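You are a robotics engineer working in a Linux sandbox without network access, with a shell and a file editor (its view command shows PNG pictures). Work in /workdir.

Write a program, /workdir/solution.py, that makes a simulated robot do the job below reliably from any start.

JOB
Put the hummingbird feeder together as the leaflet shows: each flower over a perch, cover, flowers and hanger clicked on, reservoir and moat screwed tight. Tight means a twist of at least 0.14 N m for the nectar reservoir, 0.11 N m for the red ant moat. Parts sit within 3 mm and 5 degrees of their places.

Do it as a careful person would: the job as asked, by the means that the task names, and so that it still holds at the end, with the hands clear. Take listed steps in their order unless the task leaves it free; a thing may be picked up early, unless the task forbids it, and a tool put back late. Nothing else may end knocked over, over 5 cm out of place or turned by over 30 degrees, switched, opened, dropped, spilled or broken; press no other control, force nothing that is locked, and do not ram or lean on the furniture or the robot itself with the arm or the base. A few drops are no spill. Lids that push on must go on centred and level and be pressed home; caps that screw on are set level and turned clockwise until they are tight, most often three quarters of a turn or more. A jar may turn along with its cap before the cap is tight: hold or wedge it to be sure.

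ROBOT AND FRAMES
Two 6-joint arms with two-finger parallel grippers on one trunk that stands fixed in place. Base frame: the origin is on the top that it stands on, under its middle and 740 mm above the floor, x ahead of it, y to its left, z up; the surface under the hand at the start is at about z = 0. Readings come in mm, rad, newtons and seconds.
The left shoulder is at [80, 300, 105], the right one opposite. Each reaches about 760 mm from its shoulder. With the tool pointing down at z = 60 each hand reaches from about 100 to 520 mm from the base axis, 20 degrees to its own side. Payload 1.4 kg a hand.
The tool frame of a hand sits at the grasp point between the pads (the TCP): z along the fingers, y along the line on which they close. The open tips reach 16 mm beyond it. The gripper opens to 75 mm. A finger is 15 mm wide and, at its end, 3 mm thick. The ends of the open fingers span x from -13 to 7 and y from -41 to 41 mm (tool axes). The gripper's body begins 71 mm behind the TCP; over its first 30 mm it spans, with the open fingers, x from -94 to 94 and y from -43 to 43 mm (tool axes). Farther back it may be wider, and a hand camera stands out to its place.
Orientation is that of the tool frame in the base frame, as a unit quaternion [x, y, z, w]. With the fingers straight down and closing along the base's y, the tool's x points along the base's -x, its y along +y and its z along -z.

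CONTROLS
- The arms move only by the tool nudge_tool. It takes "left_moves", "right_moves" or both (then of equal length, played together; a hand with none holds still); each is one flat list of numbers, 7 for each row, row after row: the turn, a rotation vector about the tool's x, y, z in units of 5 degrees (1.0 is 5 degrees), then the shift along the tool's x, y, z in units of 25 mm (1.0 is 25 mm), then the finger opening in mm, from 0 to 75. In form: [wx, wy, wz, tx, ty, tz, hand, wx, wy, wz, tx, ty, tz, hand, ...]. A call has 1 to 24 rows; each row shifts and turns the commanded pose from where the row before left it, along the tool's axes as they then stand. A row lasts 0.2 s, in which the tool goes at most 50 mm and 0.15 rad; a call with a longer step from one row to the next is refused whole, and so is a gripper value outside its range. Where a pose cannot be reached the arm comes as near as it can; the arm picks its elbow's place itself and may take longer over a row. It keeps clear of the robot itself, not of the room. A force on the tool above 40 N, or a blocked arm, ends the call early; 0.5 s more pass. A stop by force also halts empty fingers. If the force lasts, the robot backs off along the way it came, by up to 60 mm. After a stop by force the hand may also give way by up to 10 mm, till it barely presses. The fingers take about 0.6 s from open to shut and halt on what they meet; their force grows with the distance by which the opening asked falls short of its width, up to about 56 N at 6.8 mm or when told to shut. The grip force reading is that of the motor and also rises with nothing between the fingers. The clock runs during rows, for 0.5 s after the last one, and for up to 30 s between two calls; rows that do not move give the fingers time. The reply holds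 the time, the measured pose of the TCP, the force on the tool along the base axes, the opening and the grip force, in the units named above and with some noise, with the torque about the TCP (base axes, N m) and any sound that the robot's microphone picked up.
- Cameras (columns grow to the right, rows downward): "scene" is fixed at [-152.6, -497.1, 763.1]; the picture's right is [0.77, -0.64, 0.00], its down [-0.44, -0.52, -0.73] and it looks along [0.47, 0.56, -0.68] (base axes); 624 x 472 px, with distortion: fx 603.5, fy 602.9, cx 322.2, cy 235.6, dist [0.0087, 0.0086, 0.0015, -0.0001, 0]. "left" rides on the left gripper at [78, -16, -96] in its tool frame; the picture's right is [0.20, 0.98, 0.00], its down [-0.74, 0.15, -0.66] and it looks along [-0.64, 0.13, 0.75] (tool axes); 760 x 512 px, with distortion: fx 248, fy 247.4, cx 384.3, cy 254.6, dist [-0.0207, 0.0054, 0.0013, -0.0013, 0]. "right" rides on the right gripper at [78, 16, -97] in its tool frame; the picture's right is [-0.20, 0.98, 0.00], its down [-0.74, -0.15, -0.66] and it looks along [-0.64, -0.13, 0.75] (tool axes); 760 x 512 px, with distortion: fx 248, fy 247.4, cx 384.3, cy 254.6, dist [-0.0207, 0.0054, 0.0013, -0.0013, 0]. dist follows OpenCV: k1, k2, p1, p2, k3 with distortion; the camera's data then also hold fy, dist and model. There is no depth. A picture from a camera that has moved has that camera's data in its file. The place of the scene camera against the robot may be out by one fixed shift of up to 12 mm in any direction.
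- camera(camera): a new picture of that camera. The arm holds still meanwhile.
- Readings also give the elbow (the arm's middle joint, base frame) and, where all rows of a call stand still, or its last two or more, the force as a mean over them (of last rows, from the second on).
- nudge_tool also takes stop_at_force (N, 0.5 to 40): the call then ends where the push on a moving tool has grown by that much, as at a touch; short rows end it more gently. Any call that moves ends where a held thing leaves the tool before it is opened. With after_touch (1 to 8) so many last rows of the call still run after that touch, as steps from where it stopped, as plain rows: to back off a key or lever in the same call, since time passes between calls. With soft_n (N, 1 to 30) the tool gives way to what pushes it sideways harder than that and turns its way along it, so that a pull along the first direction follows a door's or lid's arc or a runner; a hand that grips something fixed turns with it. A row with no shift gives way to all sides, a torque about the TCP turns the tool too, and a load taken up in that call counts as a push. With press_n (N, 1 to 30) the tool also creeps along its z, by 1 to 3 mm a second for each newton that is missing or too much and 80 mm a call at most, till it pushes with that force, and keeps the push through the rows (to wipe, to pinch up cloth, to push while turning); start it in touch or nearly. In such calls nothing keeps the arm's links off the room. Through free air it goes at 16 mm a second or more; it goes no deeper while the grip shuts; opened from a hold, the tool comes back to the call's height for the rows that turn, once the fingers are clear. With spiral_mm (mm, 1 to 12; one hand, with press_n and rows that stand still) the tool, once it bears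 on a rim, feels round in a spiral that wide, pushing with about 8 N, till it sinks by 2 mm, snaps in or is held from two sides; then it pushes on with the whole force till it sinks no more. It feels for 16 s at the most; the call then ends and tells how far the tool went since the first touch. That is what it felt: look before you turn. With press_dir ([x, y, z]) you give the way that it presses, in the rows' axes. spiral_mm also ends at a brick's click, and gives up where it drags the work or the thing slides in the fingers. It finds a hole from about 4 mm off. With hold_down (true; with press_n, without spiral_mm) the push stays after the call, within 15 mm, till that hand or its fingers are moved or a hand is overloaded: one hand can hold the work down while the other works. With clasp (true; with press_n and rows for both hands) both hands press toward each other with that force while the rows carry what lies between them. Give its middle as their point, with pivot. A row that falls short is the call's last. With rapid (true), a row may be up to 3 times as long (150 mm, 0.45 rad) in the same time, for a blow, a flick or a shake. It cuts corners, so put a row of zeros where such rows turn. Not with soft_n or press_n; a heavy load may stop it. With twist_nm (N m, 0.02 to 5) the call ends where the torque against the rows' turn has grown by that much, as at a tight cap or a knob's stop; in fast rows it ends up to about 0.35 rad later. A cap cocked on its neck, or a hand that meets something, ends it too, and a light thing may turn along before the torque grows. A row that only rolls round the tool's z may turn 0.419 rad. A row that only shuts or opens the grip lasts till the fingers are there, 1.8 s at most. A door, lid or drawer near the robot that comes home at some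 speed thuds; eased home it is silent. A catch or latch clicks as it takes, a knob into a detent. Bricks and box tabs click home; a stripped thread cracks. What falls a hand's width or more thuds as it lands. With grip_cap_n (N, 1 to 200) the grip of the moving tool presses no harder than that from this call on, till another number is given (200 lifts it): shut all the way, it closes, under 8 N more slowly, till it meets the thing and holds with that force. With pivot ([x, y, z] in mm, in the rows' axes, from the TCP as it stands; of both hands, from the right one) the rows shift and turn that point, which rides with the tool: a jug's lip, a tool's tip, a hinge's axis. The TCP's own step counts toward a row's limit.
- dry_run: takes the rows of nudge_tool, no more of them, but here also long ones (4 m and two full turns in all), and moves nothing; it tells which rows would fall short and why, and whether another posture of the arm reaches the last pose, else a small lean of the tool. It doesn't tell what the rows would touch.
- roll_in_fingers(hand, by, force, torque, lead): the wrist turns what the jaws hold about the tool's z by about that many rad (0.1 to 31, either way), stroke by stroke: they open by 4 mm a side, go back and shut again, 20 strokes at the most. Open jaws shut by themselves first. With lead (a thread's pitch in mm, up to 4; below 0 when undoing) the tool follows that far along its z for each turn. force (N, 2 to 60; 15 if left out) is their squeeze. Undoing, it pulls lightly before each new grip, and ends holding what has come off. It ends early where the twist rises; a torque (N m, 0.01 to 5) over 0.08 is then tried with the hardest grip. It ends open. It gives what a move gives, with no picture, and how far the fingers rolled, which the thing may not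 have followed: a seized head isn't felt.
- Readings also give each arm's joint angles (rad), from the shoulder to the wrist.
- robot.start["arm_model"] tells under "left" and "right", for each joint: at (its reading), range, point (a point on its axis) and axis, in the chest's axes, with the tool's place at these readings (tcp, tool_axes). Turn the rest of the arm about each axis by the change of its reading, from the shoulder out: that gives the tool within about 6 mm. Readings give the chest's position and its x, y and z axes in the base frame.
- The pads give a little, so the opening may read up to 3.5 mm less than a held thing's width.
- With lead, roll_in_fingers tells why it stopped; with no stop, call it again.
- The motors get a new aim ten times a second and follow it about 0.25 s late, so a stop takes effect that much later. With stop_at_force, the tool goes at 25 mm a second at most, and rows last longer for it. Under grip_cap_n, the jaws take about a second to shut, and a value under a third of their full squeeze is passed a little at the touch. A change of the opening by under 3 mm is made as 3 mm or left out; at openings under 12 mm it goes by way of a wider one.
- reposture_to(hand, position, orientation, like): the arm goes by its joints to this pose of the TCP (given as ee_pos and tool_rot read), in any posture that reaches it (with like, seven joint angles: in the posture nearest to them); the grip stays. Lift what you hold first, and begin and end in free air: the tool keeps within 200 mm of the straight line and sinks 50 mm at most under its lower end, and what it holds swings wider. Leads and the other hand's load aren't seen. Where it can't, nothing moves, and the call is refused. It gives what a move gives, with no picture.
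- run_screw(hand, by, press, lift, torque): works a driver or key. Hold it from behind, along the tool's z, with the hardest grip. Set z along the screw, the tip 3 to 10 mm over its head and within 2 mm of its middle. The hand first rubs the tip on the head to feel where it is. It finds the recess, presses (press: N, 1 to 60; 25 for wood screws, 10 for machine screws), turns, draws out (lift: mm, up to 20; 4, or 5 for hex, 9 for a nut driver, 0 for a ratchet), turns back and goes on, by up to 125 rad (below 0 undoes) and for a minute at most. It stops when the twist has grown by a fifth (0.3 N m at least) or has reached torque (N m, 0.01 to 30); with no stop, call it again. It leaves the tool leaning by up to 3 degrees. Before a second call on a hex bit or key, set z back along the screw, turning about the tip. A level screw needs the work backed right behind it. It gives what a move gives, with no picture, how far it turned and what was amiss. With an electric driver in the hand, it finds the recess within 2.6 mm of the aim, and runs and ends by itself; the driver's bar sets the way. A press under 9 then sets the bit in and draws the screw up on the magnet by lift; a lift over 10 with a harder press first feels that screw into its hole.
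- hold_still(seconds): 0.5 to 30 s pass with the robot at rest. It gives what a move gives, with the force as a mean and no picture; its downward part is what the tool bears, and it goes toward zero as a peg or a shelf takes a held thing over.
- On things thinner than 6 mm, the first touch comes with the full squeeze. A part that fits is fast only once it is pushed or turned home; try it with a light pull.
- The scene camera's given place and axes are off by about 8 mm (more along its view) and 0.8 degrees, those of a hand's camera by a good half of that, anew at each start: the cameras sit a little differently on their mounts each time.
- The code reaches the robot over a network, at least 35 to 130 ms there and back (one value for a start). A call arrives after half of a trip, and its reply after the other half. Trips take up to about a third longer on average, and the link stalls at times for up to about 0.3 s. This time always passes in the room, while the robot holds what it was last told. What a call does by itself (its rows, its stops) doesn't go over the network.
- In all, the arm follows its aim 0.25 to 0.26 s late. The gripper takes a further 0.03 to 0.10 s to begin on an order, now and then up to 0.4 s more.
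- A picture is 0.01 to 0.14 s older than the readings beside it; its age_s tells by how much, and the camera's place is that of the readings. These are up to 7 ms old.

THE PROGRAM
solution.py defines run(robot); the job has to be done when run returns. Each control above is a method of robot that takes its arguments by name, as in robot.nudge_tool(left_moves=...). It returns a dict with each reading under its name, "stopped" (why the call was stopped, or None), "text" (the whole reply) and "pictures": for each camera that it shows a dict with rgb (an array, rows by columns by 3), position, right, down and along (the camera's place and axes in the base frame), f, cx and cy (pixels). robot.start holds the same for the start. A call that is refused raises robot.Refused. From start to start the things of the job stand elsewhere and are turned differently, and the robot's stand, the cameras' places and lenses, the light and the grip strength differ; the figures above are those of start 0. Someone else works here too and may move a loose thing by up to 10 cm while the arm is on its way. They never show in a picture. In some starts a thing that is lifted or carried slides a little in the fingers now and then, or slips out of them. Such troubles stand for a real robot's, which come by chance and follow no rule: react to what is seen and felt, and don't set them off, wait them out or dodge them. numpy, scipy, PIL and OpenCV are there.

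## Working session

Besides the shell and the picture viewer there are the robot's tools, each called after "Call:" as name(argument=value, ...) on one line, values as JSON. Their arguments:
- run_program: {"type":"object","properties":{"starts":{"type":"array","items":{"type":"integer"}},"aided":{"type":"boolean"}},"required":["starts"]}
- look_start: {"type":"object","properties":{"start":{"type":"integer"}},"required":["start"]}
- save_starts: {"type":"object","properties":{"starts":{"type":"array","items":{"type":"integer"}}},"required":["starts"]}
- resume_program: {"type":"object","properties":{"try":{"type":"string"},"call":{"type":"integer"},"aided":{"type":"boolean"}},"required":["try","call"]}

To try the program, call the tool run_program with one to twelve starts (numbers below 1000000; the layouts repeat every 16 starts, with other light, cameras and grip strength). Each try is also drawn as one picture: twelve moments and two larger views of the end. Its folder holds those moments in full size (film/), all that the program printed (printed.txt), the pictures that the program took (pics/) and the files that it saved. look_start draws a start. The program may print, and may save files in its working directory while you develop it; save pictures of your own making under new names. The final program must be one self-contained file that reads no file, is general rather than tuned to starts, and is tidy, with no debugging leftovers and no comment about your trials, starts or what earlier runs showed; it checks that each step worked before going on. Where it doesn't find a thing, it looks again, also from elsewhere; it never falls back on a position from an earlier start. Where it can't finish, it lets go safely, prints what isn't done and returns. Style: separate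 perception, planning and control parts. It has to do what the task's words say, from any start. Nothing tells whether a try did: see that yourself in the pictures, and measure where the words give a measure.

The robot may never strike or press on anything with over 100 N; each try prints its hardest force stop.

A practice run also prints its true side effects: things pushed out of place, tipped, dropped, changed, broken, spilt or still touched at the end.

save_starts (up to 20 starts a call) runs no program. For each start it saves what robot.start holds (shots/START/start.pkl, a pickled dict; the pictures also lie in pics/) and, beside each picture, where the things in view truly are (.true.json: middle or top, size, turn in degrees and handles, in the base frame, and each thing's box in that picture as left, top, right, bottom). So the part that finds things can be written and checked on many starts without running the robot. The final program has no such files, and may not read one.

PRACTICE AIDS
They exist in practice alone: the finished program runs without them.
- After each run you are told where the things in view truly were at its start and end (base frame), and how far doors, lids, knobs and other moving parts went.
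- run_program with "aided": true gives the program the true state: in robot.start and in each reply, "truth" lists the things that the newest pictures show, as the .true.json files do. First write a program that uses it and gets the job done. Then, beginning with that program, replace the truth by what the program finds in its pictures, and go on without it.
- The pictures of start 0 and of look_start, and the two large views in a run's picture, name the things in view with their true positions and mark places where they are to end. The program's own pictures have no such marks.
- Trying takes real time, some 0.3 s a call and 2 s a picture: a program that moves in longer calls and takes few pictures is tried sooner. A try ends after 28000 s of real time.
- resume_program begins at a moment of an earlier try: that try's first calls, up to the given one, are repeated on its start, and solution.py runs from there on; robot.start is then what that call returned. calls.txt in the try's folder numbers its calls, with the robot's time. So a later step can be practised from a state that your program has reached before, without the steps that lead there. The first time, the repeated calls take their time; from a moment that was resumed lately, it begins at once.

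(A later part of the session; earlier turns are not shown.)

```bash
cd /workdir; cat src/70_control.py; cat src/60_room.py
```

```text
# ======================================================================================
# Control
# ======================================================================================

ROW_TIME, MOST_ROWS = 0.2, 24
ROW_UNITS = np.array([5 * DEG] * 3 + [25] * 3)
FRICTION = np.array([0.07, 0.14, 0.16, 0.37, 0.38, 0.35]) * DEG   # how far each joint stops short of its aim
DEADBAND = np.array([0.015, 0.015, 0.02, 0.08, 0.08, 0.08]) * DEG
STIFFNESS = np.array([350, 350, 350, 11, 11, 11])                # of the motors, in N m a radian
YIELDING = {"soft_n": 30}                                        # such moves also end nearer to their aims


class Setback(Exception):
    """Something didn't go as planned. The job goes on from what the cameras then show."""


def timed(path, speeds):
    """Runs of joint angles, one for each row of a call, that go along a path no faster than the speeds."""
    tools = forward(path)
    shifts, turns = np.diff(tools[:, :3, 3], axis=0), np.diff(tools[:, :3, :3], axis=0).reshape(-1, 9)
    lengths = np.maximum(norm(shifts), 265 * norm(turns)) + 1e-6
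    stations, legs = np.r_[0, np.cumsum(lengths)], np.diff(path, axis=0) * JOINT_REACH + 1e-9
    limits = np.r_[15, speeds[1:-1] * np.cos(angle_between(legs[:-1], legs[1:])).clip(0.3), 15]
    speeds = np.sqrt(limits ** 2 + 2 * 300 * abs(stations[:, None] - stations)).min(1)
    times = np.r_[0, np.cumsum(2 * lengths / (speeds[:-1] + speeds[1:]))]
    count = int(times[-1] / ROW_TIME) + 1
    if count > MOST_ROWS - 3:
        half = np.clip(np.searchsorted(times, times[-1] / 2), 1, len(path) - 2)
        return timed(path[:half + 1], limits[:half + 1]) + timed(path[half:], limits[half:])
    rows = np.array([np.interp(np.linspace(0, times[-1], count + 1), times, angles) for angles in path.T]).T
    rows[1:-1, 3:] += 0.75 * np.gradient(rows, axis=0)[1:-1, 3:]  # the wrist lags behind the other joints
    return [rows[1:]]


class Rig:
    """The robot, with the world's models kept in step with its replies."""

    def __init__(self, robot):
        self.robot, self.world, self.reply, self.heard = robot, World(robot.start), robot.start, ""
        self.arms = {side: Arm(self, side) for side in SIDES}

    def nudge(self, side, rows, **options):
        try:
            self.reply = self.robot.nudge_tool(**{side + "_moves": np.ravel(rows).tolist()}, **options)
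        except self.robot.Refused as reason:
            raise Setback(f"a move was refused: {reason}") from None
        self.heard += self.reply.get("heard") or ""
        for name, model in self.world.arms.items():
            model.move_to(read_joints(name, self.reply))
            model.width = self.reply[name + "_grip_width"]
        return self.reply["stopped"]

    def look(self, camera):
        self.world.observe(Picture(camera, self.robot.camera(camera=camera)["pictures"][camera]))


class Arm:
    """Drives one arm. Its poses and joint angles are true ones; the arm's model turns them into motor angles."""

    def __init__(self, rig, side):
        self.rig, self.world, self.side, self.model = rig, rig.world, side, rig.world.arms[side]
        self.aim = self.model.motors  # the motor angles that it was last told
        self.opening = 75
        self.force = 0                # with which it bears down

    @property
    def tool(self):
        return self.model.world

    @property
    def held(self):
        return next((body for body in self.world.bodies if body.parent is self.model), None)

    def solve(self, tools):
        q = backward(inverse(self.model.base.world) @ tools)
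        if not ((q > JOINT_LOW - 4 * DEG) & (q < JOINT_HIGH + 4 * DEG)).all():
            raise Setback(f"the {self.side} arm can't reach that far")
        return q

    # Rows

    def play(self, aims, **options):
        """Leads the commanded pose through these motor angles, and lets the arm come to rest."""
        aims = np.clip(aims, JOINT_LOW + 0.002, JOINT_HIGH - 0.002)
        tools, twists = forward(np.r_[[self.aim], aims]), []
        for start, end in zip(tools, tools[1:]):
            twist = to_twist(inverse(start) @ end)
            count = int(max(norm(twist[:3]) / 0.147, norm(twist[3:]) / 48)) + 1
            poses = [between(start, end, share) for share in np.linspace(0, 1, count + 1)]
            twists += [to_twist(inverse(a) @ b) for a, b in zip(poses, poses[1:])]
        rows = np.c_[np.r_[twists, np.zeros((2, 6))] / ROW_UNITS, np.full(len(twists) + 2, self.opening)]
        for first in range(0, len(rows), MOST_ROWS):
            stopped = self.rig.nudge(self.side, rows[first:first + MOST_ROWS], **options)
            if stopped:
                self.aim, self.force = self.model.motors, 0
                self.check_hold()
                raise Setback(stopped)
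        self.aim = aims[-1]
        self.check_hold()

    def check_hold(self):
        body = self.held
        if body and self.model.width < body.grip.width - 6:
            self.world.forget(body)
            raise Setback(f"the {body.kind.name} slipped out of the fingers")

    def despite_friction(self, path):
        """The aims that bring the joints through these angles."""
        aims, aim, reached = [], self.aim, self.model.motors
        for angles in path:
            motors = self.model.motors_for(angles)
            moving = abs(motors - reached) > DEADBAND
            aim = np.where(moving, motors + FRICTION * np.sign(motors - reached), aim)
            reached = np.where(moving, motors, reached)
            aims.append(aim)
        return np.array(aims)

    def rebase(self):
        """In free air, the aim can only be as far from the readings as friction lets it be."""
        self.aim = self.model.motors + np.clip(self.aim - self.model.motors, -FRICTION, FRICTION)

    # Moves in free air

    def steer(self, path, **options):
        """Goes through these joint angles. A joint that has moved then trails its aim by all its friction."""
        before, aims = self.model.motors, self.despite_friction(path)
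        lag = FRICTION * np.sign(aims[-1] - self.model.motors_for(path[-1]))
        self.play(aims, **options)
        self.rebase()
        self.aim = np.where(abs(self.model.motors - before) > 3 * DEADBAND, self.model.motors + lag, self.aim)
        short = norm((self.model.angles - path[-1]) * JOINT_REACH)
        if short > 20:
            raise Setback(f"the {self.side} arm fell {short:.0f} mm short")

    def follow(self, path, speeds, **options):
        for run in timed(path, np.broadcast_to(speeds, len(path))):
            self.steer(run, **options)

    def travel(self, goal):
        """Goes to joint angles by a path that keeps clear of everything. Tells whether there is one."""
        opening = self.model.width if self.held else self.opening
        found = find_path(Room(self.world, self.side), goal, opening, self.world.random)
        if found:
            self.follow(found[0], np.clip(6 * found[1], 25, 220))
        return bool(found)

    def travel_to(self, tool):
        if not self.travel(self.solve(tool)):
            raise Setback(f"the {self.side} arm has no clear path")

    def glide(self, tool, speed=45):
        """Goes to a pose in a straight line."""
        start = self.tool
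        twist = to_twist(inverse(start) @ tool)
        shares = np.linspace(0, 1, int(max(100 * norm(twist[:3]), norm(twist[3:])) / 3) + 3)
        self.follow(self.solve(np.array([between(start, tool, share) for share in shares])), speed, **YIELDING)

    def swing(self, tool, angle, centre):
        """Comes to a pose through an angle round the vertical through a point."""
        self.follow(self.solve(turned(tool, np.linspace(-angle, 0, int(abs(angle) / (3 * DEG)) + 3), centre)), 200)

    def pinpoint(self, tool, point, height=0):
        """Joint angles that bring a point of the tool frame to a height over its place in a pose.

        Wrist joints stick, so those that are about right stay as they are, and the stiff joints make up for it.
        """
        q, angles = self.solve(tool), self.model.angles
        q[3:] = np.where(abs(q - angles)[3:] < 0.45 * DEG, angles[3:], q[3:])
        for _ in range(3):
            frames = self.model.base.world @ link_frames(q)
            reached, twists = apply(frames[6], point), joint_twists(frames)[:, :3]
            lever = twists[3:] + np.cross(twists[:3].T, reached).T
            miss = apply(tool, point) + height * UP - reached
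            q[:3] += lever.T @ np.linalg.solve(lever @ lever.T + 100 * np.eye(3), miss)
        return q

    def hover(self, tool, point, height=0):
        """Brings a point of the tool frame to a height over its place in a near pose."""
        start, goal = self.model.angles, self.pinpoint(tool, point, height)
        self.steer(np.linspace(start, goal, int(norm(forward(goal)[:3, 3] - forward(start)[:3, 3]) / 5) + 2)[1:],
                   **YIELDING)

    def settle(self, tool, point, tolerance):
        for _ in range(2):
            if norm(apply(tool, point) - apply(self.tool, point)) > tolerance:
                self.hover(tool, point)

    def withdraw(self, distance=45):
        self.glide(way_out(Room(self.world, self.side), self.tool, self.opening, distance))

    # The fingers

    def close(self, grip):
        """Shuts the fingers. Tells whether they have the part between them."""
        self.opening = 0
        self.play([self.aim], grip_cap_n=grip.force)
        return -5 < self.model.width - grip.width < 4

    def open(self, opening):
        self.opening, self.force = opening, 0
        self.play([self.aim])
        self.rebase()

    # Moves in touch

    def lean(self, q):
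        """Lets the arm come to near joint angles, or as near as what it touches allows."""
        goal, self.force = self.despite_friction([q])[0], 0
        self.play(np.linspace(self.aim, goal, 3)[1:], **YIELDING)

    def ease(self, tool):
        self.lean(self.solve(tool))

    def lower(self, tool):
        """Goes down to a pose and a little beyond, until it bears. Returns how high above the pose that is."""
        height = self.tool[Z, 3] - tool[Z, 3]
        for asked in np.linspace(height, -2.5, max(int((height + 2.5) / 4.5), 0) + 2)[1:]:
            self.ease(raised(tool, asked))
            height = self.tool[Z, 3] - tool[Z, 3]
            if height > asked + 2.2:
                break
        return height

    def insert(self, tool, point, depth):
        """Lowers a point of the tool frame through its place in a pose and on by a depth, until it bears.

        Returns how much of the depth is left.
        """
        for height in (5, 3, 1.5):
            self.hover(tool, point, height)
        self.lean(self.pinpoint(tool, point, -3))
        sunk = (apply(tool, point) - apply(self.tool, point))[Z]
        return depth - sunk if sunk < 0.8 else self.lower(raised(tool, -depth))

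    def torques(self, angles, point):
        """The joint torques for each newton with which a point of the tool frame is pushed down."""
        frames = self.model.base.world @ link_frames(angles)
        return joint_torques(frames, apply(frames[6], point), -UP)

    def loaded_tool(self, point):
        """Where the tool is, given that the joints bend under the push."""
        angles = self.model.angles
        return self.model.base.world @ forward(angles - self.model.compliance * self.torques(angles, point) * self.force)

    def bear(self, force, attitude, point, turn=0.0, lead=0.0):
        """Pushes straight down at a point of the tool frame, with the tool turned like a given pose.

        With a turn, the tool also goes round the vertical through the point and follows a thread down.
        """
        contact = apply(self.loaded_tool(point), point)
        start = shift(contact - apply(attitude, point)) @ attitude
        angles = np.linspace(0, turn, int(abs(turn) / (4.5 * DEG)) + 2)[1:]
        aims = [self.model.motors_for(q) + (self.model.compliance + 1 / STIFFNESS) * self.torques(q, point) * force
                for q in self.solve(raised(turned(start, angles, contact), angles * lead / (2 * np.pi)))]
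        self.play(aims if turn else np.linspace(self.aim, aims[0], 5)[[1, 2, 3, 4, 4]])
        self.force = force

    @property
    def twist(self):
        """The torque about the vertical on the tool."""
        return abs(self.rig.reply[self.side + "_wrist_torque"][Z])
# ======================================================================================
# Planning: clearance, paths and viewpoints
# ======================================================================================

ROOMY = 40.0  # a gap this wide is as good as any
JOINT_REACH = np.array([400, 400, 330, 240, 190, 100])  # how far the hand moves for a radian of each joint
PARKED = backward(shift([205, 0, 185]) @ tool_down(0, 15 * DEG))


def other_side(side):
    return "right" if side == "left" else "left"


class Cluster:
    """Spheres that stand still, as an obstacle."""

    def __init__(self, spheres):
        self.centres, self.radii = spheres[:, :3], spheres[:, 3]
        self.low, self.high = (self.centres - spheres[:, 3:]).min(0), (self.centres + spheres[:, 3:]).max(0)

    def gaps(self, points, radii, limit):
        radii = np.broadcast_to(radii, points.shape[:-1])
        result = np.full(radii.shape, float(limit))
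        near = norm(points - np.clip(points, self.low, self.high)) < radii + limit
        result[near] = (cdist(points[near], self.centres) - self.radii).min(1) - radii[near]
        return result


@dataclass
class Clearance:
    """Gaps between an arm and its surroundings, one row for each posture."""
    things: np.ndarray
    robot: np.ndarray
    table: np.ndarray
    overhang: np.ndarray  # how far the arm stands out of the space that is known to have no walls

    @property
    def least(self):
        return np.c_[self.things, self.robot, self.table].min(1)


class Room:
    """What one arm can reach and what it has to keep clear of."""
    ROBOT_MARGIN, JOINT_MARGIN = 12, 1.5 * DEG

    def __init__(self, world, side, without=(), other_parked=False):
        self.side, self.arm, self.floor = side, world.arms[side], world.floor
        self.base, carried = self.arm.base.world, world.carried_by(self.arm)
        self.things = [body for body in world.bodies if body not in carried and body not in without]
        self.load = np.zeros((0, 4))
        for body in carried:
            if body not in without:
                points = body.kind.shape.samples(max(4, body.kind.shape.radius // 7))
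                self.load = np.r_[self.load, np.c_[apply(inverse(self.arm.world) @ body.world, points),
                                                   np.ones(len(points))]]
        other = world.arms[other_side(side)]
        self.clusters = [Cluster(POLE_SPHERES), Cluster(other.spheres(PARKED if other_parked else None, fingers=True))]
        errors = self.arm.errors(self.arm.angles)
        self.low, self.high = JOINT_LOW + errors.clip(min=0), JOINT_HIGH + errors.clip(max=0)
        self.low[ELBOW] = STRAIGHTEST + errors[ELBOW]

    def reach(self, tools):
        """Joint angles for tool poses, and by how much they stay within their ranges (below 0: not at all)."""
        q = backward(inverse(self.base) @ tools)
        return q, np.nan_to_num(np.minimum(q - self.low, self.high - q).min(-1) - self.JOINT_MARGIN, nan=-1)

    def clearance(self, q, opening):
        frames = self.base @ link_frames(q)
        links, link_radii = link_spheres(frames)
        hand = np.r_[hand_spheres(self.side, round(opening)), self.load]
        centres = np.concatenate([links[:, BASE_SPHERES:], apply(frames[:, 6], hand[:, :3])], 1)
        radii = np.r_[link_radii[BASE_SPHERES:], hand[:, 3]]
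        bottoms = centres[..., Z] - radii
        things = np.full((len(q), len(self.things)), ROOMY)
        for column, body in enumerate(self.things):
            shape, middle = body.kind.shape, body.middle
            rows, spheres = np.nonzero(abs(centres[..., X] - middle[X]) < radii + shape.radius + ROOMY)
            near = norm(centres[rows, spheres] - middle) < radii[spheres] + shape.radius + ROOMY
            rows, spheres = rows[near], spheres[near]
            gaps = shape.gaps(apply(inverse(body.world), centres[rows, spheres]), radii[spheres], ROOMY)
            np.minimum.at(things[:, column], rows, gaps)
        robot = [cluster.gaps(centres, radii, ROOMY + self.ROBOT_MARGIN).min(1) for cluster in self.clusters]
        outer = np.unique(np.r_[np.arange(0, len(hand), 7), np.flatnonzero(hand[:, 3] > 8)]) - len(hand)
        robot.append((norm(centres[:, outer, None] - links[:, None, :UPPER_SPHERES]) - radii[outer, None]
                      - link_radii[:UPPER_SPHERES]).min((1, 2)))
        robot = (np.min(robot, 0) - self.ROBOT_MARGIN).clip(max=ROOMY)
        bulky = radii > 8
        overhang = (self.floor.beyond(centres[:, bulky]) + radii[bulky]).max(1).clip(0)
        return Clearance(things, robot, bottoms.min(1), overhang)


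def densified(start, end, step):
    return np.linspace(start, end, int(norm((end - start) * JOINT_REACH) / step) + 2)


def waypoints(room, start, goal, random):
    """Postures that a path may pass: above and behind both ends, and at random between them."""
    ends = room.base @ forward(np.array([start, goal]))
    escapes = [shift(distance * direction / norm(direction)) @ tool for tool in ends for distance in (30, 65, 110)
               for direction in (UP, 0.2 * UP - tool[:3, Z], 1.2 * UP - tool[:3, Z])]
    count = 70
    blends = start + random.uniform(-0.1, 1.1, (count, 1)) * (goal - start)
    lifted = shift(random.normal(0, 35, (count, 3)) + random.uniform(30, 170, (count, 1)) * UP) @ forward(blends)
    drawn_in = (spin(blends[:, 0]) @ shift(random.uniform([160, 0, 110], [360, 0, 320], (count, 3)))
                @ tool_down(0, random.uniform(0, 1, count)))
    q = backward(np.concatenate([inverse(room.base) @ escapes, lifted, drawn_in]))
    q[-count:, 4:] = blends[:, 4:] * random.uniform(0, 1, (count, 2))
    return np.clip(q[np.isfinite(q).all(1)], room.low + room.JOINT_MARGIN, room.high - room.JOINT_MARGIN)


def find_path(room, goal, opening, random):
    """A path of joint angles to the goal and the gap all along it, or None. Loads are carried low."""
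    def judge(q):
        clearance = room.clearance(q, opening)
        crowding = 0.5 * (ROOMY / clearance.least.clip(1, ROOMY) - 1) ** 2
        height = ramp(clearance.table, 55, 250) * (len(room.load) > 0)
        return clearance.least, 1 + crowding + (clearance.overhang / 15) ** 2 + 2 * height
    nodes = np.r_[[room.arm.angles, goal], waypoints(room, room.arm.angles, goal, random)]
    gaps, rates = judge(nodes)
    if gaps[1] < -1:
        return None
    narrowest = min(5, gaps[:2].min() - 2)
    usable = (gaps > max(narrowest, 5)) | (np.arange(len(nodes)) < 2)
    nodes, rates = nodes[usable], np.r_[1, 1, rates[usable][2:]]
    costs = 25 + cdist(nodes * JOINT_REACH, nodes * JOINT_REACH) * np.minimum(rates, rates[:, None])
    checked, best, least = {}, None, np.inf
    for _ in range(120):
        totals, previous = dijkstra(costs, indices=0, return_predecessors=True)
        if totals[1] >= 0.85 * least:
            break
        legs, node = [], 1
        while node:
            legs.insert(0, (previous[node], node))
            node = previous[node]
        for a, b in legs:
            if (a, b) not in checked:
                q = densified(nodes[a], nodes[b], 7)
                gaps, rates = judge(q)
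                checked[a, b], checked[b, a] = (q, gaps), (q[::-1], gaps[::-1])
                length = norm((nodes[b] - nodes[a]) * JOINT_REACH)
                costs[a, b] = costs[b, a] = 25 + length * rates.mean() if gaps.min() >= narrowest else np.inf
        total = sum(costs[leg] for leg in legs)
        if total < least:
            best, least = legs, total
    if best is None:
        return None
    return tuple(np.concatenate([checked[leg][part][k > 0:] for k, leg in enumerate(best)]) for part in (0, 1))


def way_out(room, tool, opening, distance):
    """The pose to which the open hand best draws back from a tool pose in a straight line."""
    shares, options = np.linspace(0, 1, 9), []
    for up, back, flat in ((1, 0, 0), (1, 0.6, 0), (0.5, 1, 0), (0, 1, 0), (-0.25, 1, 0), (0, 1, 1)):
        direction = up * UP - back * tool[:3, Z] * [1, 1, 1 - flat] + 1e-6
        tools = shift(np.outer(shares, distance * direction / norm(direction))) @ tool
        q, spare = room.reach(tools)
        count = max(1, int(np.cumprod(spare > -room.JOINT_MARGIN / 2).sum()))
        clearance = room.clearance(np.nan_to_num(q[:count]), opening)
        gaps = clearance.least
        options.append((3 * min(gaps.min() - gaps[0], 0) + min(gaps[-1], 20) + count + 2 * up
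                        - clearance.overhang[-1] / 4, tools[count - 1]))
    return max(options, key=lambda option: option[0])[1]


def viewpoints(world, side, points, weights, distances, subjects=(), shunned=()):
    """Postures from which the hand's camera sees the weighted points well, best first.

    The subjects are the things that the points belong to; shunned are camera places that didn't help.
    """
    room, mount, random, count = Room(world, side), world.cameras[side].pose, world.random, 2500
    weights = weights / weights.sum()
    aims = points[random.choice(len(points), count, p=weights)]
    outward = np.arctan2(*(aims - room.base[:3, 3])[:, 1::-1].T)
    turns = tool_down(outward + random.uniform(-1.8, 1.8, count), random.uniform(-0.5, 1.4, count))
    rays = random.uniform([-0.7, -0.75, 1], [0.7, -0.3, 1], (count, 3))
    offsets = rays / norm(rays)[:, None] * random.uniform(*distances, (count, 1))
    tools = shift(aims - (turns @ mount @ shift(offsets))[:, :3, 3]) @ turns
    q, spare = room.reach(tools)
    usable = np.flatnonzero((spare > 0.05) & (tools[:, Z, 3] > 70))[:600]
    q, cameras = q[usable], tools[usable] @ mount
    clearance, local = room.clearance(q, room.arm.width), apply(inverse(cameras), points)
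    slopes = local[..., :2] / local[..., 2:].clip(1)
    framed = (abs(slopes[..., X]) < 1.25) & (abs(slopes[..., Y] + 0.52) < 0.4)
    steep = ramp((cameras[:, None, Z, 3] - points[:, Z] / 2) / norm(local), 0, 0.5)
    worth = weights * framed * steep * (distances[0] / norm(local)).clip(max=1) ** 0.7
    costs = (clearance.overhang / 60 + 0.02 * norm(q - room.arm.angles) + 1 - ramp(clearance.least, 20, ROOMY)
             + sum(0.4 * ramp(-norm(cameras[:, :3, 3] - eye), -110, 0) for eye in shunned))
    values = np.where(clearance.least > 20, worth.sum(1) - costs, -np.inf)
    best = [index for index in np.argsort(-values)[:24] if np.isfinite(values[index])]
    other = world.arms[other_side(side)]
    spheres = np.r_[POLE_SPHERES, other.spheres()]
    solids = [(body.kind.shape, body.world) for body in world.bodies if body not in subjects]
    solids.append((hand_shapes(other.side, round(max(other.width, 1), 1))[0], other.world))
    for index in best:
        to_camera = inverse(cameras[index])
        depths = np.minimum(first_hits(slopes[index], [(shape, to_camera @ pose) for shape, pose in solids])[0],
                            sphere_depths(slopes[index], apply(to_camera, spheres[:, :3]), spheres[:, 3]))
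        values[index] = worth[index] @ (depths > local[index, :, Z] - 3) - costs[index]
    return [(values[index], q[index]) for index in sorted(best, key=lambda index: -values[index])[:3]]
```

```bash
cd /workdir; cat src/65_grasps.py; cat src/30_kinematics.py
```

```text
# ======================================================================================
# Planning: grasps, regrasps and the work spot
# ======================================================================================

BEARINGS = np.arange(24) * 15 * DEG
FEEDER_RADIUS = 122


@dataclass(frozen=True)
class Grip:
    """A way to hold a part: by a round stretch of it, from any bearing and at various pitches."""
    kind: Kind
    height: float       # where on the part's axis the pads close
    point: tuple        # the same point in the tool frame
    width: float
    opening: float
    force: float
    pitches: tuple      # degrees between the tool and the part's axis
    rolls: tuple = (0,)  # degrees about the tool's z
    cost: float = 0

    @cached_property
    def grasps(self):
        """Tool poses in the part's frame, by bearing and attitude."""
        pitch, roll = lattice(self.pitches, self.rolls).T * DEG
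        return raised(tool_down(BEARINGS[:, None], pitch) @ spin(roll) @ shift(-np.array(self.point)), self.height)

    @lru_cache(maxsize=None)
    def penalties(self, side):
        """The cost of each grasp; infinite if the hand would touch the part elsewhere."""
        costs = np.full(self.grasps.shape[:2], float(self.cost))
        for opening in (self.opening, self.width + 7):
            hand = hand_spheres(side, round(opening))
            points = apply(self.grasps.reshape(-1, 4, 4), hand[:, :3])
            costs[self.kind.shape.gaps(points, hand[:, 3], 3).min(1).reshape(costs.shape) < 1.2] = np.inf
        return costs


def with_makeshifts(usual, *changes):
    """The usual grip on a part, and variants of it for a part that lies awkwardly."""
    return (usual, *[replace(usual, **{"cost": 1, **change}) for change in changes])


FROM_ABOVE = (-30, -20, -10, 0, 10, 20, 28, 36, 43, 49)
GRIPS = {grips[0].kind: grips for grips in (
    with_makeshifts(Grip(BASIN, 15.2, (0, 0, 8), 10, 32, 45, FROM_ABOVE)),
    with_makeshifts(Grip(BAFFLE, 13.5, (0, 0, 8), 21, 40, 35, FROM_ABOVE)),
    with_makeshifts(Grip(COVER, 23, (0, 0, 8), 37.6, 58, 45, FROM_ABOVE)),
    with_makeshifts(Grip(PERCH, 13, (0, 0, 8), 15.6, 32, 30, FROM_ABOVE)),
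    with_makeshifts(Grip(FLOWER, 18, (0, 0, 8), 26.7, 42, 40, FROM_ABOVE),
                    dict(pitches=(52, 54), point=(3, 0, 12)),
                    dict(pitches=(56, 59), rolls=(-31, -20, 0, 20, 31), height=18.5, point=(4.5, 0, 14), cost=2)),
    with_makeshifts(Grip(RESERVOIR, 92, (0, 0, 1), 58, 75, 25, (50, 58, 66, 74, 82, 90, 105, 120, 135)),
                    dict(pitches=(-60, -75, -90, -105, -120)),
                    dict(pitches=(-90, 66, 90, 120), height=62, point=(0, 0, 5)),
                    dict(pitches=(-90, 66, 90, 120), height=110, point=(0, 0, 5))),
    with_makeshifts(Grip(MOAT, 13, (0, 0, 7), 49, 68, 25, FROM_ABOVE),
                    dict(pitches=(52, 55, 58), height=20, point=(3, 0, 12))),
    with_makeshifts(Grip(HANGER, 12.5, (0, 0, 10), 16.8, 34, 25, (60, 68, 76, 84, 92, 104)),
                    dict(pitches=(-68, -92, -104, 104, 116), height=13, point=(3, 0, 13)),
                    dict(pitches=(-56, -68, -80), point=(-6, 0, 11)),
                    dict(pitches=(-130, -115, -100, -85, 100, 115, 130, 140, 150), height=1.5, point=(-2, 0, 10),
                         width=29, opening=46, cost=1.5),
                    dict(pitches=(90,), rolls=(-90, 90), height=31, point=(0, 0, 14.5), width=62, opening=75, cost=2.5)))}
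# The grips for screwing or pressing a part that stands on the feeder.
TOP_GRIPS = {grip.kind: grip for grip in (
    *[GRIPS[kind][0] for kind in (BAFFLE, COVER, PERCH, FLOWER)],
    Grip(RESERVOIR, 108, (0, 0, 2), 58, 75, 22, (5, 10, 15, 20, 25, 30)),
    Grip(MOAT, 14, (0, 0, 6), 49, 75, 22, (20, 24, 28, 32, 36, 42)),
    Grip(HANGER, 14.5, (0, 0, 8), 16.8, 38, 35, (20, 24, 28, 32, 36, 42)))}


def equivalents(pose, period):
    """The pose with all the turns about its own z that look the same."""
    return pose[..., None, :, :] @ spin(BEARINGS[::max(1, round(period / BEARINGS[1]))])


def nearest_equivalent(pose, like, period):
    turn = heading(inverse(pose) @ like)
    return pose @ spin(np.round(turn / period) * period if period else turn)


def resting(kind, pose):
    """The pose, moved up or down until the part touches the table."""
    return raised(pose, -apply(pose, kind.shape.vertices)[:, Z].min())


def is_loose(body):
    """Whether it is a part that lies about and may be put elsewhere."""
    return body.kind in PARTS and body.kind is not BASIN and not body.parent


def table_gaps(side, tools, opening):
    """By how much the hand at each pose stays above the table, beyond a margin."""
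    hand = hand_spheres(side, round(opening))
    return (tools[..., Z, :] @ np.c_[hand[:, :3], np.ones(len(hand))].T - 1.12 * hand[:, 3] - 1.4).min(-1)


def off_table(side, tools, opening):
    """The tool poses, raised by a few millimetres where the hand would touch the table."""
    return raised(tools, (0.01 - table_gaps(side, tools, opening)).clip(0, 7))


class Bench:
    """Rates tool poses for one arm; lower is better, and infinite is impossible."""
    BLOCKED = 7

    def __init__(self, world, side, body, fixed=()):
        self.room = Room(world, side, without=[body, *world.carried_by(body)], other_parked=True)
        self.loose = np.array([is_loose(thing) and thing not in fixed for thing in self.room.things], bool)

    def costs(self, tools, opening, lift, allowed=True, collisions=True):
        """Cost of having the open hand at each pose and `lift` above it."""
        result = np.full(tools.shape[:-2], np.inf)
        usable = allowed & (tools[..., Z, Z] < 0.1)
        usable[usable] = table_gaps(self.room.side, tools[usable], opening) > 0
        q, spare = self.room.reach(np.stack([tools[usable], raised(tools[usable], lift)]))
        reached = spare.min(0) > 0
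        usable[usable], q, spare = reached, q[:, reached], spare.min(0)[reached]
        tilts = np.arccos(-tools[usable][:, Z, Z].clip(-1, 1))
        costs = 0.8 * ramp(-spare, -0.3, 0) ** 2 + 0.6 * tilts ** 2 + 2 * tools[usable][:, Z, Y] ** 2
        costs += 0.5 * ramp(-q[0, :, ELBOW], -1, -0.6)
        if collisions and len(costs):
            low, high = (self.room.clearance(angles, opening) for angles in q)
            gaps, robot = np.minimum(low.things, high.things), np.minimum(low.robot, high.robot)
            blocked = np.where(self.loose, self.BLOCKED, np.inf)
            costs += np.where(gaps > 2, 1.2 * ramp(-gaps, -14, -2) ** 2, blocked).sum(1)
            costs += np.where(robot > 2, ramp(-robot, -25, -2) ** 2, np.inf) + high.overhang / 20
        result[usable] = costs
        return result

    def blockers(self, tool, opening, lift):
        q = self.room.reach(np.stack([tool, raised(tool, lift)]))[0]
        gaps = self.room.clearance(q, opening).things.min(0)
        return [thing for thing, gap in zip(self.room.things, gaps) if gap <= 2]


def is_clear(world, side, body, tool, opening):
    """Whether the hand can be at a tool pose without touching anything but the part."""
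    room = Room(world, side, without=[body, *world.carried_by(body)], other_parked=True)
    q, spare = room.reach(tool[None])
    return spare[0] > -room.JOINT_MARGIN and room.clearance(q, opening).things.min(initial=ROOMY) > 0.3


def crowding(world, body, pose, margin):
    """The things on the table that would be too near to a part at that pose."""
    points = apply(pose, body.kind.shape.samples(5))
    return [thing for thing in world.bodies if thing is not body and not thing.parent and thing is not world.feeder
            and thing.kind.shape.gaps(apply(inverse(thing.world), points), 0, margin).min() < margin]


def free_table(world, body, keep_clear):
    """A function that tells how far places on the table are from all that a part has to keep clear of."""
    cell, origin = 5, np.array([-100, -700])
    places = lattice(np.arange(170), np.arange(281)) * cell + origin
    free = world.floor.beyond(places) < 15
    bases = [(arm.base.world[:3, 3], 105) for arm in world.arms.values()]
    for centre, radius in [(np.zeros(3), 125), *bases, *keep_clear]:
        free &= norm(places - centre[:2]) > radius - 15
    free = np.pad(free.reshape(170, 281)[1:-1, 1:-1], 1)

    def cells(points):
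        return tuple(np.moveaxis(np.round((points[..., :2] - origin) / cell).astype(int).clip(0, [169, 280]), -1, 0))
    for thing in world.bodies:
        if thing is not body and not isinstance(thing.parent, ArmModel):
            free[cells(apply(thing.world, thing.kind.shape.samples(4)))] = False
    distances = cell * cv2.distanceTransform(np.uint8(free), cv2.DIST_L2, 5)
    return lambda points: distances[cells(points)]


def free_poses(world, body, keep_clear, count):
    """Poses in which a part can be laid down, at up to so many spots that lie well apart."""
    kind, spots = body.kind, lattice(np.arange(90, 540, 20), np.arange(-560, 561, 20))
    rests = np.array([spin(yaw) @ rest for rest in kind.rests
                      for yaw in np.arange(0, max(kind.period_at(rest), 1e-3), 30 * DEG)])
    outlines = apply(rests, kind.shape.samples(kind.shape.radius // 4))[..., :2]
    gaps = free_table(world, body, keep_clear)(spots[:, None, None] + outlines).min(2).clip(max=ROOMY)
    reaches = np.array([norm(spots - arm.base.world[:2, 3]) for arm in world.arms.values()])
    values = (np.where(gaps > 16, gaps / ROOMY, 0).mean(1) - ramp(reaches.min(0), 330, 520)
              - ramp(-reaches.min(0), -200, -120) - 0.5 * ramp(reaches.max(0), 450, 600))
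    values[gaps.max(1) <= 16], poses = -np.inf, []
    while len(poses) < count and np.isfinite(values.max()):
        best = values.argmax()
        poses.append(shift(spots[best]) @ rests[gaps[best] > 16])
        values[norm(spots - spots[best]) < 55] = -np.inf
    return np.concatenate(poses + [rests[:0]])


@dataclass
class Goals:
    """Where a part is to go."""
    poses: np.ndarray
    costs: np.ndarray = 0.0
    lift: float = 35               # the height from which it is lowered there
    steepness: float = np.pi       # the most that the tool may lean there
    keep_clear: tuple = ()         # circles (centre, radius) in which it is not put down on the way


@dataclass
class Move:
    """A tool pose at which to take a part or to let it go."""
    side: str
    tool: np.ndarray
    grip: Grip
    lift: float = 35
    cost: float = 0
    blockers: tuple = ()
    goal: int = None


class Router:
    """Finds the hands, grasps and stopovers on the table by which a part gets to one of its goals."""
    STOPOVER = 1.6

    def __init__(self, world, body, goals, fixed=()):
        self.world, self.body, self.goals, self.grips = world, body, goals, GRIPS[body.kind]
        self.benches = {side: Bench(world, side, body, fixed) for side in SIDES}
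        self.crowds = [crowding(world, body, pose, 8) for pose in goals.poses]
        self.goal_costs = goals.costs + np.array([
            sum(Bench.BLOCKED if is_loose(thing) and thing not in fixed else np.inf for thing in crowd)
            for crowd in self.crowds])
        self.checked = set()

    def grasp_costs(self, poses, lift, steepness=np.pi, collisions=True):
        """Costs by pose, hand, bearing and attitude, the attitudes of all grips in a row."""
        def costs(side, grip):
            tools, penalties = poses[:, None, None] @ grip.grasps, grip.penalties(side)
            allowed = (penalties < np.inf) & (tools[..., Z, Z] <= -np.cos(steepness))
            return self.benches[side].costs(tools, grip.opening, lift, allowed, collisions) + penalties
        return np.stack([np.concatenate([costs(side, grip) for grip in self.grips], -1) for side in SIDES], 1)

    def pooled(self, costs):
        """Gives each grasp the least cost of those that hold the part in a way that looks the same."""
        step = max(1, round(self.body.kind.period / BEARINGS[1]))
        turns = costs.reshape(*costs.shape[:-2], len(BEARINGS) // step, step, costs.shape[-1])
        return np.repeat(turns.min(-3, keepdims=True), turns.shape[-3], -3).reshape(costs.shape)

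    @cached_property
    def finishing(self):
        """Costs by goal, hand, bearing and attitude of setting the part in its place."""
        costs = self.grasp_costs(self.goals.poses, self.goals.lift, self.goals.steepness)
        return self.pooled(costs) + self.goal_costs[:, None, None, None]

    @cached_property
    def stopovers(self):
        return free_poses(self.world, self.body, self.goals.keep_clear, 14)

    @cached_property
    def handling(self):
        """Costs of the grasps at the stopovers. Collisions are looked into only where it matters."""
        return self.pooled(self.grasp_costs(self.stopovers, Move.lift, collisions=False))

    def onward(self):
        """For each stopover, the cost of getting on from there."""
        holding = self.finishing.min(0)
        for _ in range(3):
            lying = (self.handling + holding).min((1, 2, 3)) + self.STOPOVER
            holding = np.minimum(holding, (self.handling + lying[:, None, None, None]).min(0))
        return lying

    def best_stopover(self, arrival, limit):
        """The stopover with the least cost of arriving (a function) and getting on, if that is under a limit."""
        while limit > self.STOPOVER + 0.6 and len(self.stopovers):
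            totals = arrival() + self.onward()
            best = totals.argmin()
            if totals[best] >= limit:
                break
            if best in self.checked:
                return best, totals[best]
            self.checked.add(best)
            self.handling[best] = self.pooled(self.grasp_costs(self.stopovers[best][None], Move.lift))[0]
        return None, limit

    def pick(self, shunned=()):
        """The move with which to take the part where it lies, or None. Shunned moves didn't work."""
        pose, sides, usual = self.body.world, list(SIDES), self.grips[0]
        grips = [grip for grip in self.grips for _ in grip.grasps[0]]
        tools = pose @ np.concatenate([grip.grasps for grip in self.grips], 1)
        tips = apply(pose, usual.height * UP)[Z] + usual.point[Z] - 16
        lift = np.clip(apply(pose, self.body.kind.shape.vertices)[:, Z].max() + 18 - tips, 32, 60)
        taking = self.grasp_costs(pose[None], lift)[0]
        for move in shunned:
            differences = (tools - move.tool)[..., :3, :]
            similar = (norm(norm(differences[..., :3])) < 0.6) & (norm(differences[..., 3]) < 30)
            taking[sides.index(move.side)] += 1.5 * similar
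        direct = taking + self.finishing
        stopover, cost = self.best_stopover(lambda: (taking + self.handling).min((1, 2, 3)), direct.min())
        if not np.isfinite(cost):
            return None
        totals = direct if stopover is None else (taking + self.handling[stopover])[None]
        _, hand, bearing, attitude = np.unravel_index(totals.argmin(), totals.shape)
        side, tool, grip = sides[hand], tools[bearing, attitude], grips[attitude]
        blockers = self.benches[side].blockers(tool, grip.opening, lift)
        if stopover is None:
            blockers += self.finish(side, inverse(pose) @ tool, grip).blockers
        return Move(side, tool, grip, lift, cost, blockers)

    def holding(self, poses, side, grasp, grip):
        """Tool poses that hold the part at each of the poses, in all the turns that look the same."""
        return off_table(side, equivalents(poses, self.body.kind.period) @ grasp, grip.opening)

    def finish(self, side, grasp, grip):
        """The best way to set the part on a goal with the grasp that it has."""
        bench, tools, lift = self.benches[side], self.holding(self.goals.poses, side, grasp, grip), self.goals.lift
        costs = bench.costs(tools, grip.opening, lift, tools[..., Z, Z] <= -np.cos(self.goals.steepness + 4 * DEG))
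        costs += self.goal_costs[:, None]
        best = np.unravel_index(costs.argmin(), costs.shape)
        blockers = bench.blockers(tools[best], grip.opening, lift) + self.crowds[best[0]] if costs[best] < np.inf else []
        return Move(side, tools[best], grip, lift, costs[best], blockers, best[0])

    def place(self):
        """Where to bring the part that is in a hand: to a goal, or else to a stopover. None if nowhere."""
        side, grasp, grip = self.body.parent.side, inverse(self.body.pose), self.body.grip
        direct = self.finish(side, grasp, grip)
        if not direct.blockers and direct.cost < self.STOPOVER + 2:
            return direct
        tools = self.holding(self.stopovers, side, grasp, grip)
        costs = self.benches[side].costs(tools, grip.opening, Move.lift)
        costs[costs > Bench.BLOCKED] = np.inf
        limit = np.inf if direct.blockers else direct.cost
        stopover, cost = self.best_stopover(lambda: costs.min(1), limit)
        if stopover is None and limit < np.inf:
            return direct
        if not np.isfinite(costs).any():
            return None
        stopover = costs.min(1).argmin() if stopover is None else stopover
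        return Move(side, tools[stopover, costs[stopover].argmin()], grip, cost=cost)


def top_grasp_costs(world, kind, poses, body=None):
    """Tool poses for screwing or pressing a part at poses on the feeder, and their costs, for each hand."""
    grip, result = TOP_GRIPS[kind], {}
    for side in SIDES:
        tools = poses[..., None, None, :, :] @ grip.grasps
        bench = Bench(world, side, body or world.of_kind(kind)[0], fixed=world.bodies)
        allowed = (grip.penalties(side) == 0) & (tools[..., Z, Z] < -np.cos(43 * DEG))
        result[side] = tools, bench.costs(tools, grip.opening, 6, allowed)
    return result


def press_costs(world, kind, poses):
    """For each pose, the cost of the best grasp for pressing a part home there."""
    return np.min([costs.min((-2, -1)) for _, costs in top_grasp_costs(world, kind, poses).values()], 0)


def plan_press(world, body):
    """The hand and the tool pose with which to press a part home, or None."""
    options = [(costs.min(), side, tools[np.unravel_index(costs.argmin(), costs.shape)])
               for side, (tools, costs) in top_grasp_costs(world, body.kind, body.world, body).items()]
    cost, side, tool = min(options, key=lambda option: option[0])
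    return Move(side, tool, TOP_GRIPS[body.kind]) if np.isfinite(cost) else None


def plan_stroke(world, body):
    """The hand and the tool pose from which a part can be turned farthest clockwise (or None), and how far."""
    best, most = (None, 0), -np.inf
    for side, (tools, costs) in top_grasp_costs(world, body.kind, body.world, body).items():
        for first, pitch in np.argwhere(costs < 3):
            run = costs[(first - np.arange(10)) % len(BEARINGS), pitch]
            count = int(np.cumprod(run < 3).sum())
            value = count - 1 - 3 * run[:count].mean()
            if count > 2 and value > most:
                best, most = (Move(side, tools[first, pitch], TOP_GRIPS[body.kind]), (count - 1) * BEARINGS[1]), value
    return best


def choose_site(world, basin):
    """A pose for the basin where both arms work well and few things have to be put aside."""
    places = lattice(np.arange(225, 380, 5), np.arange(-130, 131, 5), [12])
    costs = ((places[:, X] - 285) / 45) ** 2 + (places[:, Y] / 65) ** 2
    for body in world.bodies:
        if body.root is not basin:
            gaps = body.kind.shape.gaps(apply(inverse(body.world), places), 0, 200)
            if body.kind in PARTS:
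                costs += 0.7 * ramp(-gaps, -110, -100) + 0.4 * ramp(-gaps, -145, -110)
            else:
                costs += (ramp(-gaps, -FEEDER_RADIUS - (60 if body.kind is LEAFLET else 35), -FEEDER_RADIUS) * 4) ** 2
    return shift(places[costs.argmin(), :2]) @ spin(QUARTER / 2)
# ======================================================================================
# Models: the arms
# ======================================================================================

SIDES = {"left": 1, "right": -1}
JOINT_AXES = (Z, Y, Y, Y, X, Z)
ELBOW = 2
JOINT_PLACES = np.array([[0, 0, 105], [20, 0, 0], [0, 0, 264], [-60, 0, 245], [0, 0, 74], [0, 0, 0]], float)
TOOL_PLACE = np.array([44, 0, 166.3])
JOINT_LOW = np.array([-2.58, -1.535, 0.035, -1.535, -1.535, -2.059])
STRAIGHTEST = 35 * DEG  # with the elbow any straighter, the arm no longer follows its aim well
JOINT_HIGH = np.array([2.58, 2.059, 3.054, 1.535, 1.535, 2.059])
LINK_WEIGHTS = 9.81 * np.array([0, 1.47, 0.98, 0.47, 0.4, 0.6])
LINK_CENTRES = np.array([[0, 0, 0], [0, 0, 132], [-30, 0, 122], [0, 0, 37], [0, 0, 15], [0, 0, 70]], float)


def nominal_base(side):
    return shift([60, 300 * SIDES[side], 0])


def link_frames(q):
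    """Frames of the six links and of the tool, relative to the arm's base: (..., 7, 4, 4)."""
    frames, frame = [], np.eye(4)
    for joint, axis in enumerate(JOINT_AXES):
        frame = frame @ shift(JOINT_PLACES[joint]) @ spin(q[..., joint], axis)
        frames.append(frame)
    return np.stack(frames + [frame @ shift(TOOL_PLACE)], -3)


def forward(q):
    return link_frames(q)[..., 6, :, :]


def backward(tool):
    """Joint angles for tool pose(s) relative to the arm's base; NaN where out of reach."""
    x, y, z = np.moveaxis(apply(tool, -TOOL_PLACE) - JOINT_PLACES[0], -1, 0)
    pan = np.arctan2(y, x)
    hand = spin(-pan) @ tool
    tilt = (np.arctan2(hand[..., 0, 2], hand[..., 2, 2]) + 1) % (2 * np.pi) - 1
    out = np.hypot(x, y) - JOINT_PLACES[1, X] - JOINT_PLACES[4, Z] * np.sin(tilt)
    z = z - JOINT_PLACES[4, Z] * np.cos(tilt)
    upper, fore = norm(JOINT_PLACES[2:4])
    cosine = (out ** 2 + z ** 2 - upper ** 2 - fore ** 2) / (2 * upper * fore)
    bend = np.arccos(np.where(abs(cosine) < 0.985, cosine, np.nan))
    shoulder = np.arctan2(out, z) - np.arctan2(fore * np.sin(bend), upper + fore * cosine)
    elbow = bend + np.arctan2(-JOINT_PLACES[3, X], JOINT_PLACES[3, Z])
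    return np.stack([pan, shoulder, elbow, tilt - shoulder - elbow, -np.arcsin(np.clip(hand[..., 1, 2], -1, 1)),
                     np.arctan2(hand[..., 1, 0], hand[..., 1, 1])], -1)


def joint_twists(frames):
    """Twist of each joint (6 x 6, one column a joint) in the frame that the frames are given in."""
    axes = frames[np.arange(6), :3, JOINT_AXES]
    return np.c_[axes, np.cross(frames[:6, :3, 3], axes)].T


def joint_torques(frames, point, force):
    """Torques that a force at a point puts on the joints."""
    return joint_twists(frames).T @ np.r_[np.cross(point, force), force] / 1000


def gravity_torques(q):
    frames = link_frames(q)
    centres = np.einsum("lij,lj->li", frames[:6, :3, :3], LINK_CENTRES) + frames[:6, :3, 3]
    wrenches = np.c_[np.cross(UP, centres), np.tile(-UP, (6, 1))] * LINK_WEIGHTS[:, None]
    return np.triu(joint_twists(frames).T @ wrenches.T).sum(1) / 1000


def read_joints(side, reply):
    """Motor angles from a reply, sharpened with the finer reading of the tool's position."""
    angles, sign = reply[side + "_joint angles"], -SIDES[side]
    q = np.array([sign * angles[0], angles[1], angles[3], angles[4], sign * (angles[5] - np.pi / 2), sign * angles[6]])
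    frames = nominal_base(side) @ link_frames(q)
    tip, twists = frames[6, :3, 3], joint_twists(frames)
    lever = twists[3:] + np.cross(twists[:3].T, tip).T
    return q + lever.T @ np.linalg.solve(lever @ lever.T + 1e5 * np.eye(3), reply[side + "_ee_pos"] - tip)


CAMERA_PLACE = np.array([78.2, -16.4, -96.4])
# Cross-sections of a finger from its root to its tip: z and x of its front and of its back,
# then how far its inner front, outer front and outer back edges lie outside the pad.
FINGER_TIP = [(-12.1, 7, -13.7, -26.9, 0, 7.2, 6.7), (7.2, 7, 6.5, -12.8, 0, 3.8, 3.2), (15, 7, 16, -3.3, 0, 2.3, 2.3)]
FINGER_ROOTS = {
    -1: [(-62.3, -40, -63.2, -94, 4, 23.7, 24), (-61.9, 7, -58.2, -75, 4.8, 24.4, 24),
         (-54.2, 7, -54.3, -45, 2.6, 24.5, 22)],
    1: [(-73, 7, -70, -75, 4, 25, 24), (-65, 7, -58, -75, 4, 22.8, 24), (-48.3, 7, -53.3, -55.8, 2.6, 22.6, 22)]}


def mirror(sign):
    """The right hand is the left one mirrored along the tool's y."""
    return np.diag([1.0, sign, 1, 1])


@lru_cache(maxsize=64)
def hand_shapes(side, width):
    """The fingers and the gripper's body in the tool frame."""
    pad = width / 2
    fingers = [placed(mirror(sign * SIDES[side]), loft([
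        [(xb, pad, zb), (xf, pad + inner, zf), (xf, pad + outer, zf), (xb, pad + back, zb)]
        for zf, xf, zb, xb, inner, outer, back in root + FINGER_TIP])) for sign, root in FINGER_ROOTS.items()]
    body = [box((-94, -5), (-46, 46), (-100, -71)), box((-25, 9), (pad - 34, pad + 27), (-85, -65))]
    return Shape(fingers), Shape([placed(mirror(SIDES[side]), piece) for piece in body])


def beads(start, end, count, radius):
    """A row of spheres, each as x, y, z and radius."""
    return np.c_[np.linspace(start, end, count), np.full(count, radius)]


LINK_SPHERES = {
    0: np.vstack([beads((0, 0, -70), (0, 0, -35), 2, 42), beads((20, -12, 0), (20, 12, 0), 2, 42)]),
    1: np.vstack([beads((0, 0, 45), (0, 0, 220), 6, 36), beads((0, -14, 264), (0, 14, 264), 2, 44)]),
    2: np.vstack([beads((-30, 0, 20), (-60, 0, 55), 2, 46), beads((-60, 0, 95), (-60, 0, 215), 5, 35),
                  beads((-60, -12, 245), (-60, 12, 245), 2, 38)]),
    3: np.vstack([beads((-10, 0, 38), (0, 0, 74), 2, 38), beads((-58, 0, 74), (-30, 0, 74), 2, 39)]),
    5: beads((0, 0, 25), (0, 0, 55), 2, 35)}
POLE_SPHERES = np.vstack([beads((0, 0, 18), (0, 0, 18), 1, 50), beads((0, 0, 60), (0, 0, 60), 1, 36),
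                          beads((-13, 0, 95), (-165, 0, 547), 14, 26), beads((-160, 0, 590), (-115, 0, 650), 2, 60)])
BASE_SPHERES = len(LINK_SPHERES[0])
UPPER_SPHERES = BASE_SPHERES + len(LINK_SPHERES[1])
FINGER_SPHERES = 66
PLATE = Shape([box((-36, 36), (-100, 100), (0, 4))])


@lru_cache(maxsize=256)
def hand_spheres(side, width):
    """Spheres that cover the hand in the tool frame: the fingers first, from their tips back."""
    finger = np.vstack([beads((-1, 1.3, 13.5), (4.5, 1.3, 13.5), 3, 2.4), beads((-8, 1.8, 7), (4.2, 1.8, 7), 4, 2.8),
                        beads((-14, 2.4, 0), (3.6, 2.4, 0), 5, 3.4), beads((-19, 3.2, -7.5), (3, 3.2, -7.5), 5, 4.2),
                        beads((-24, 4.6, -16), (2, 4.6, -16), 4, 5.8), beads((-30, 7.2, -27), (0, 7.2, -27), 4, 8),
                        beads((-38, 10.5, -40), (-2, 10.5, -40), 3, 11), beads((-82, 13, -59), (-4, 13, -57), 5, 14)])
    finger[:, Y] += width / 2
    body = np.vstack([np.c_[lattice(np.linspace(-76, -12, 3), np.linspace(-28, 28, 3), [-86]), np.full(9, 21)],
                      beads((12, -8, -104), (58, -14, -104), 4, 9), beads((81, -16, -101), (81, -16, -101), 1, 16.5)])
    fingers = np.stack([finger, finger * [1, -1, 1, 1]], 1).reshape(-1, 4)
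    return np.vstack([fingers, body * [1, SIDES[side], 1, 1]])


def link_spheres(frames):
    """Centres (..., n, 3) and radii of the spheres that cover the links."""
    return (np.concatenate([apply(frames[..., link, :, :], spheres[:, :3]) for link, spheres in LINK_SPHERES.items()], -2),
            np.concatenate([spheres[:, 3] for spheres in LINK_SPHERES.values()]))
```

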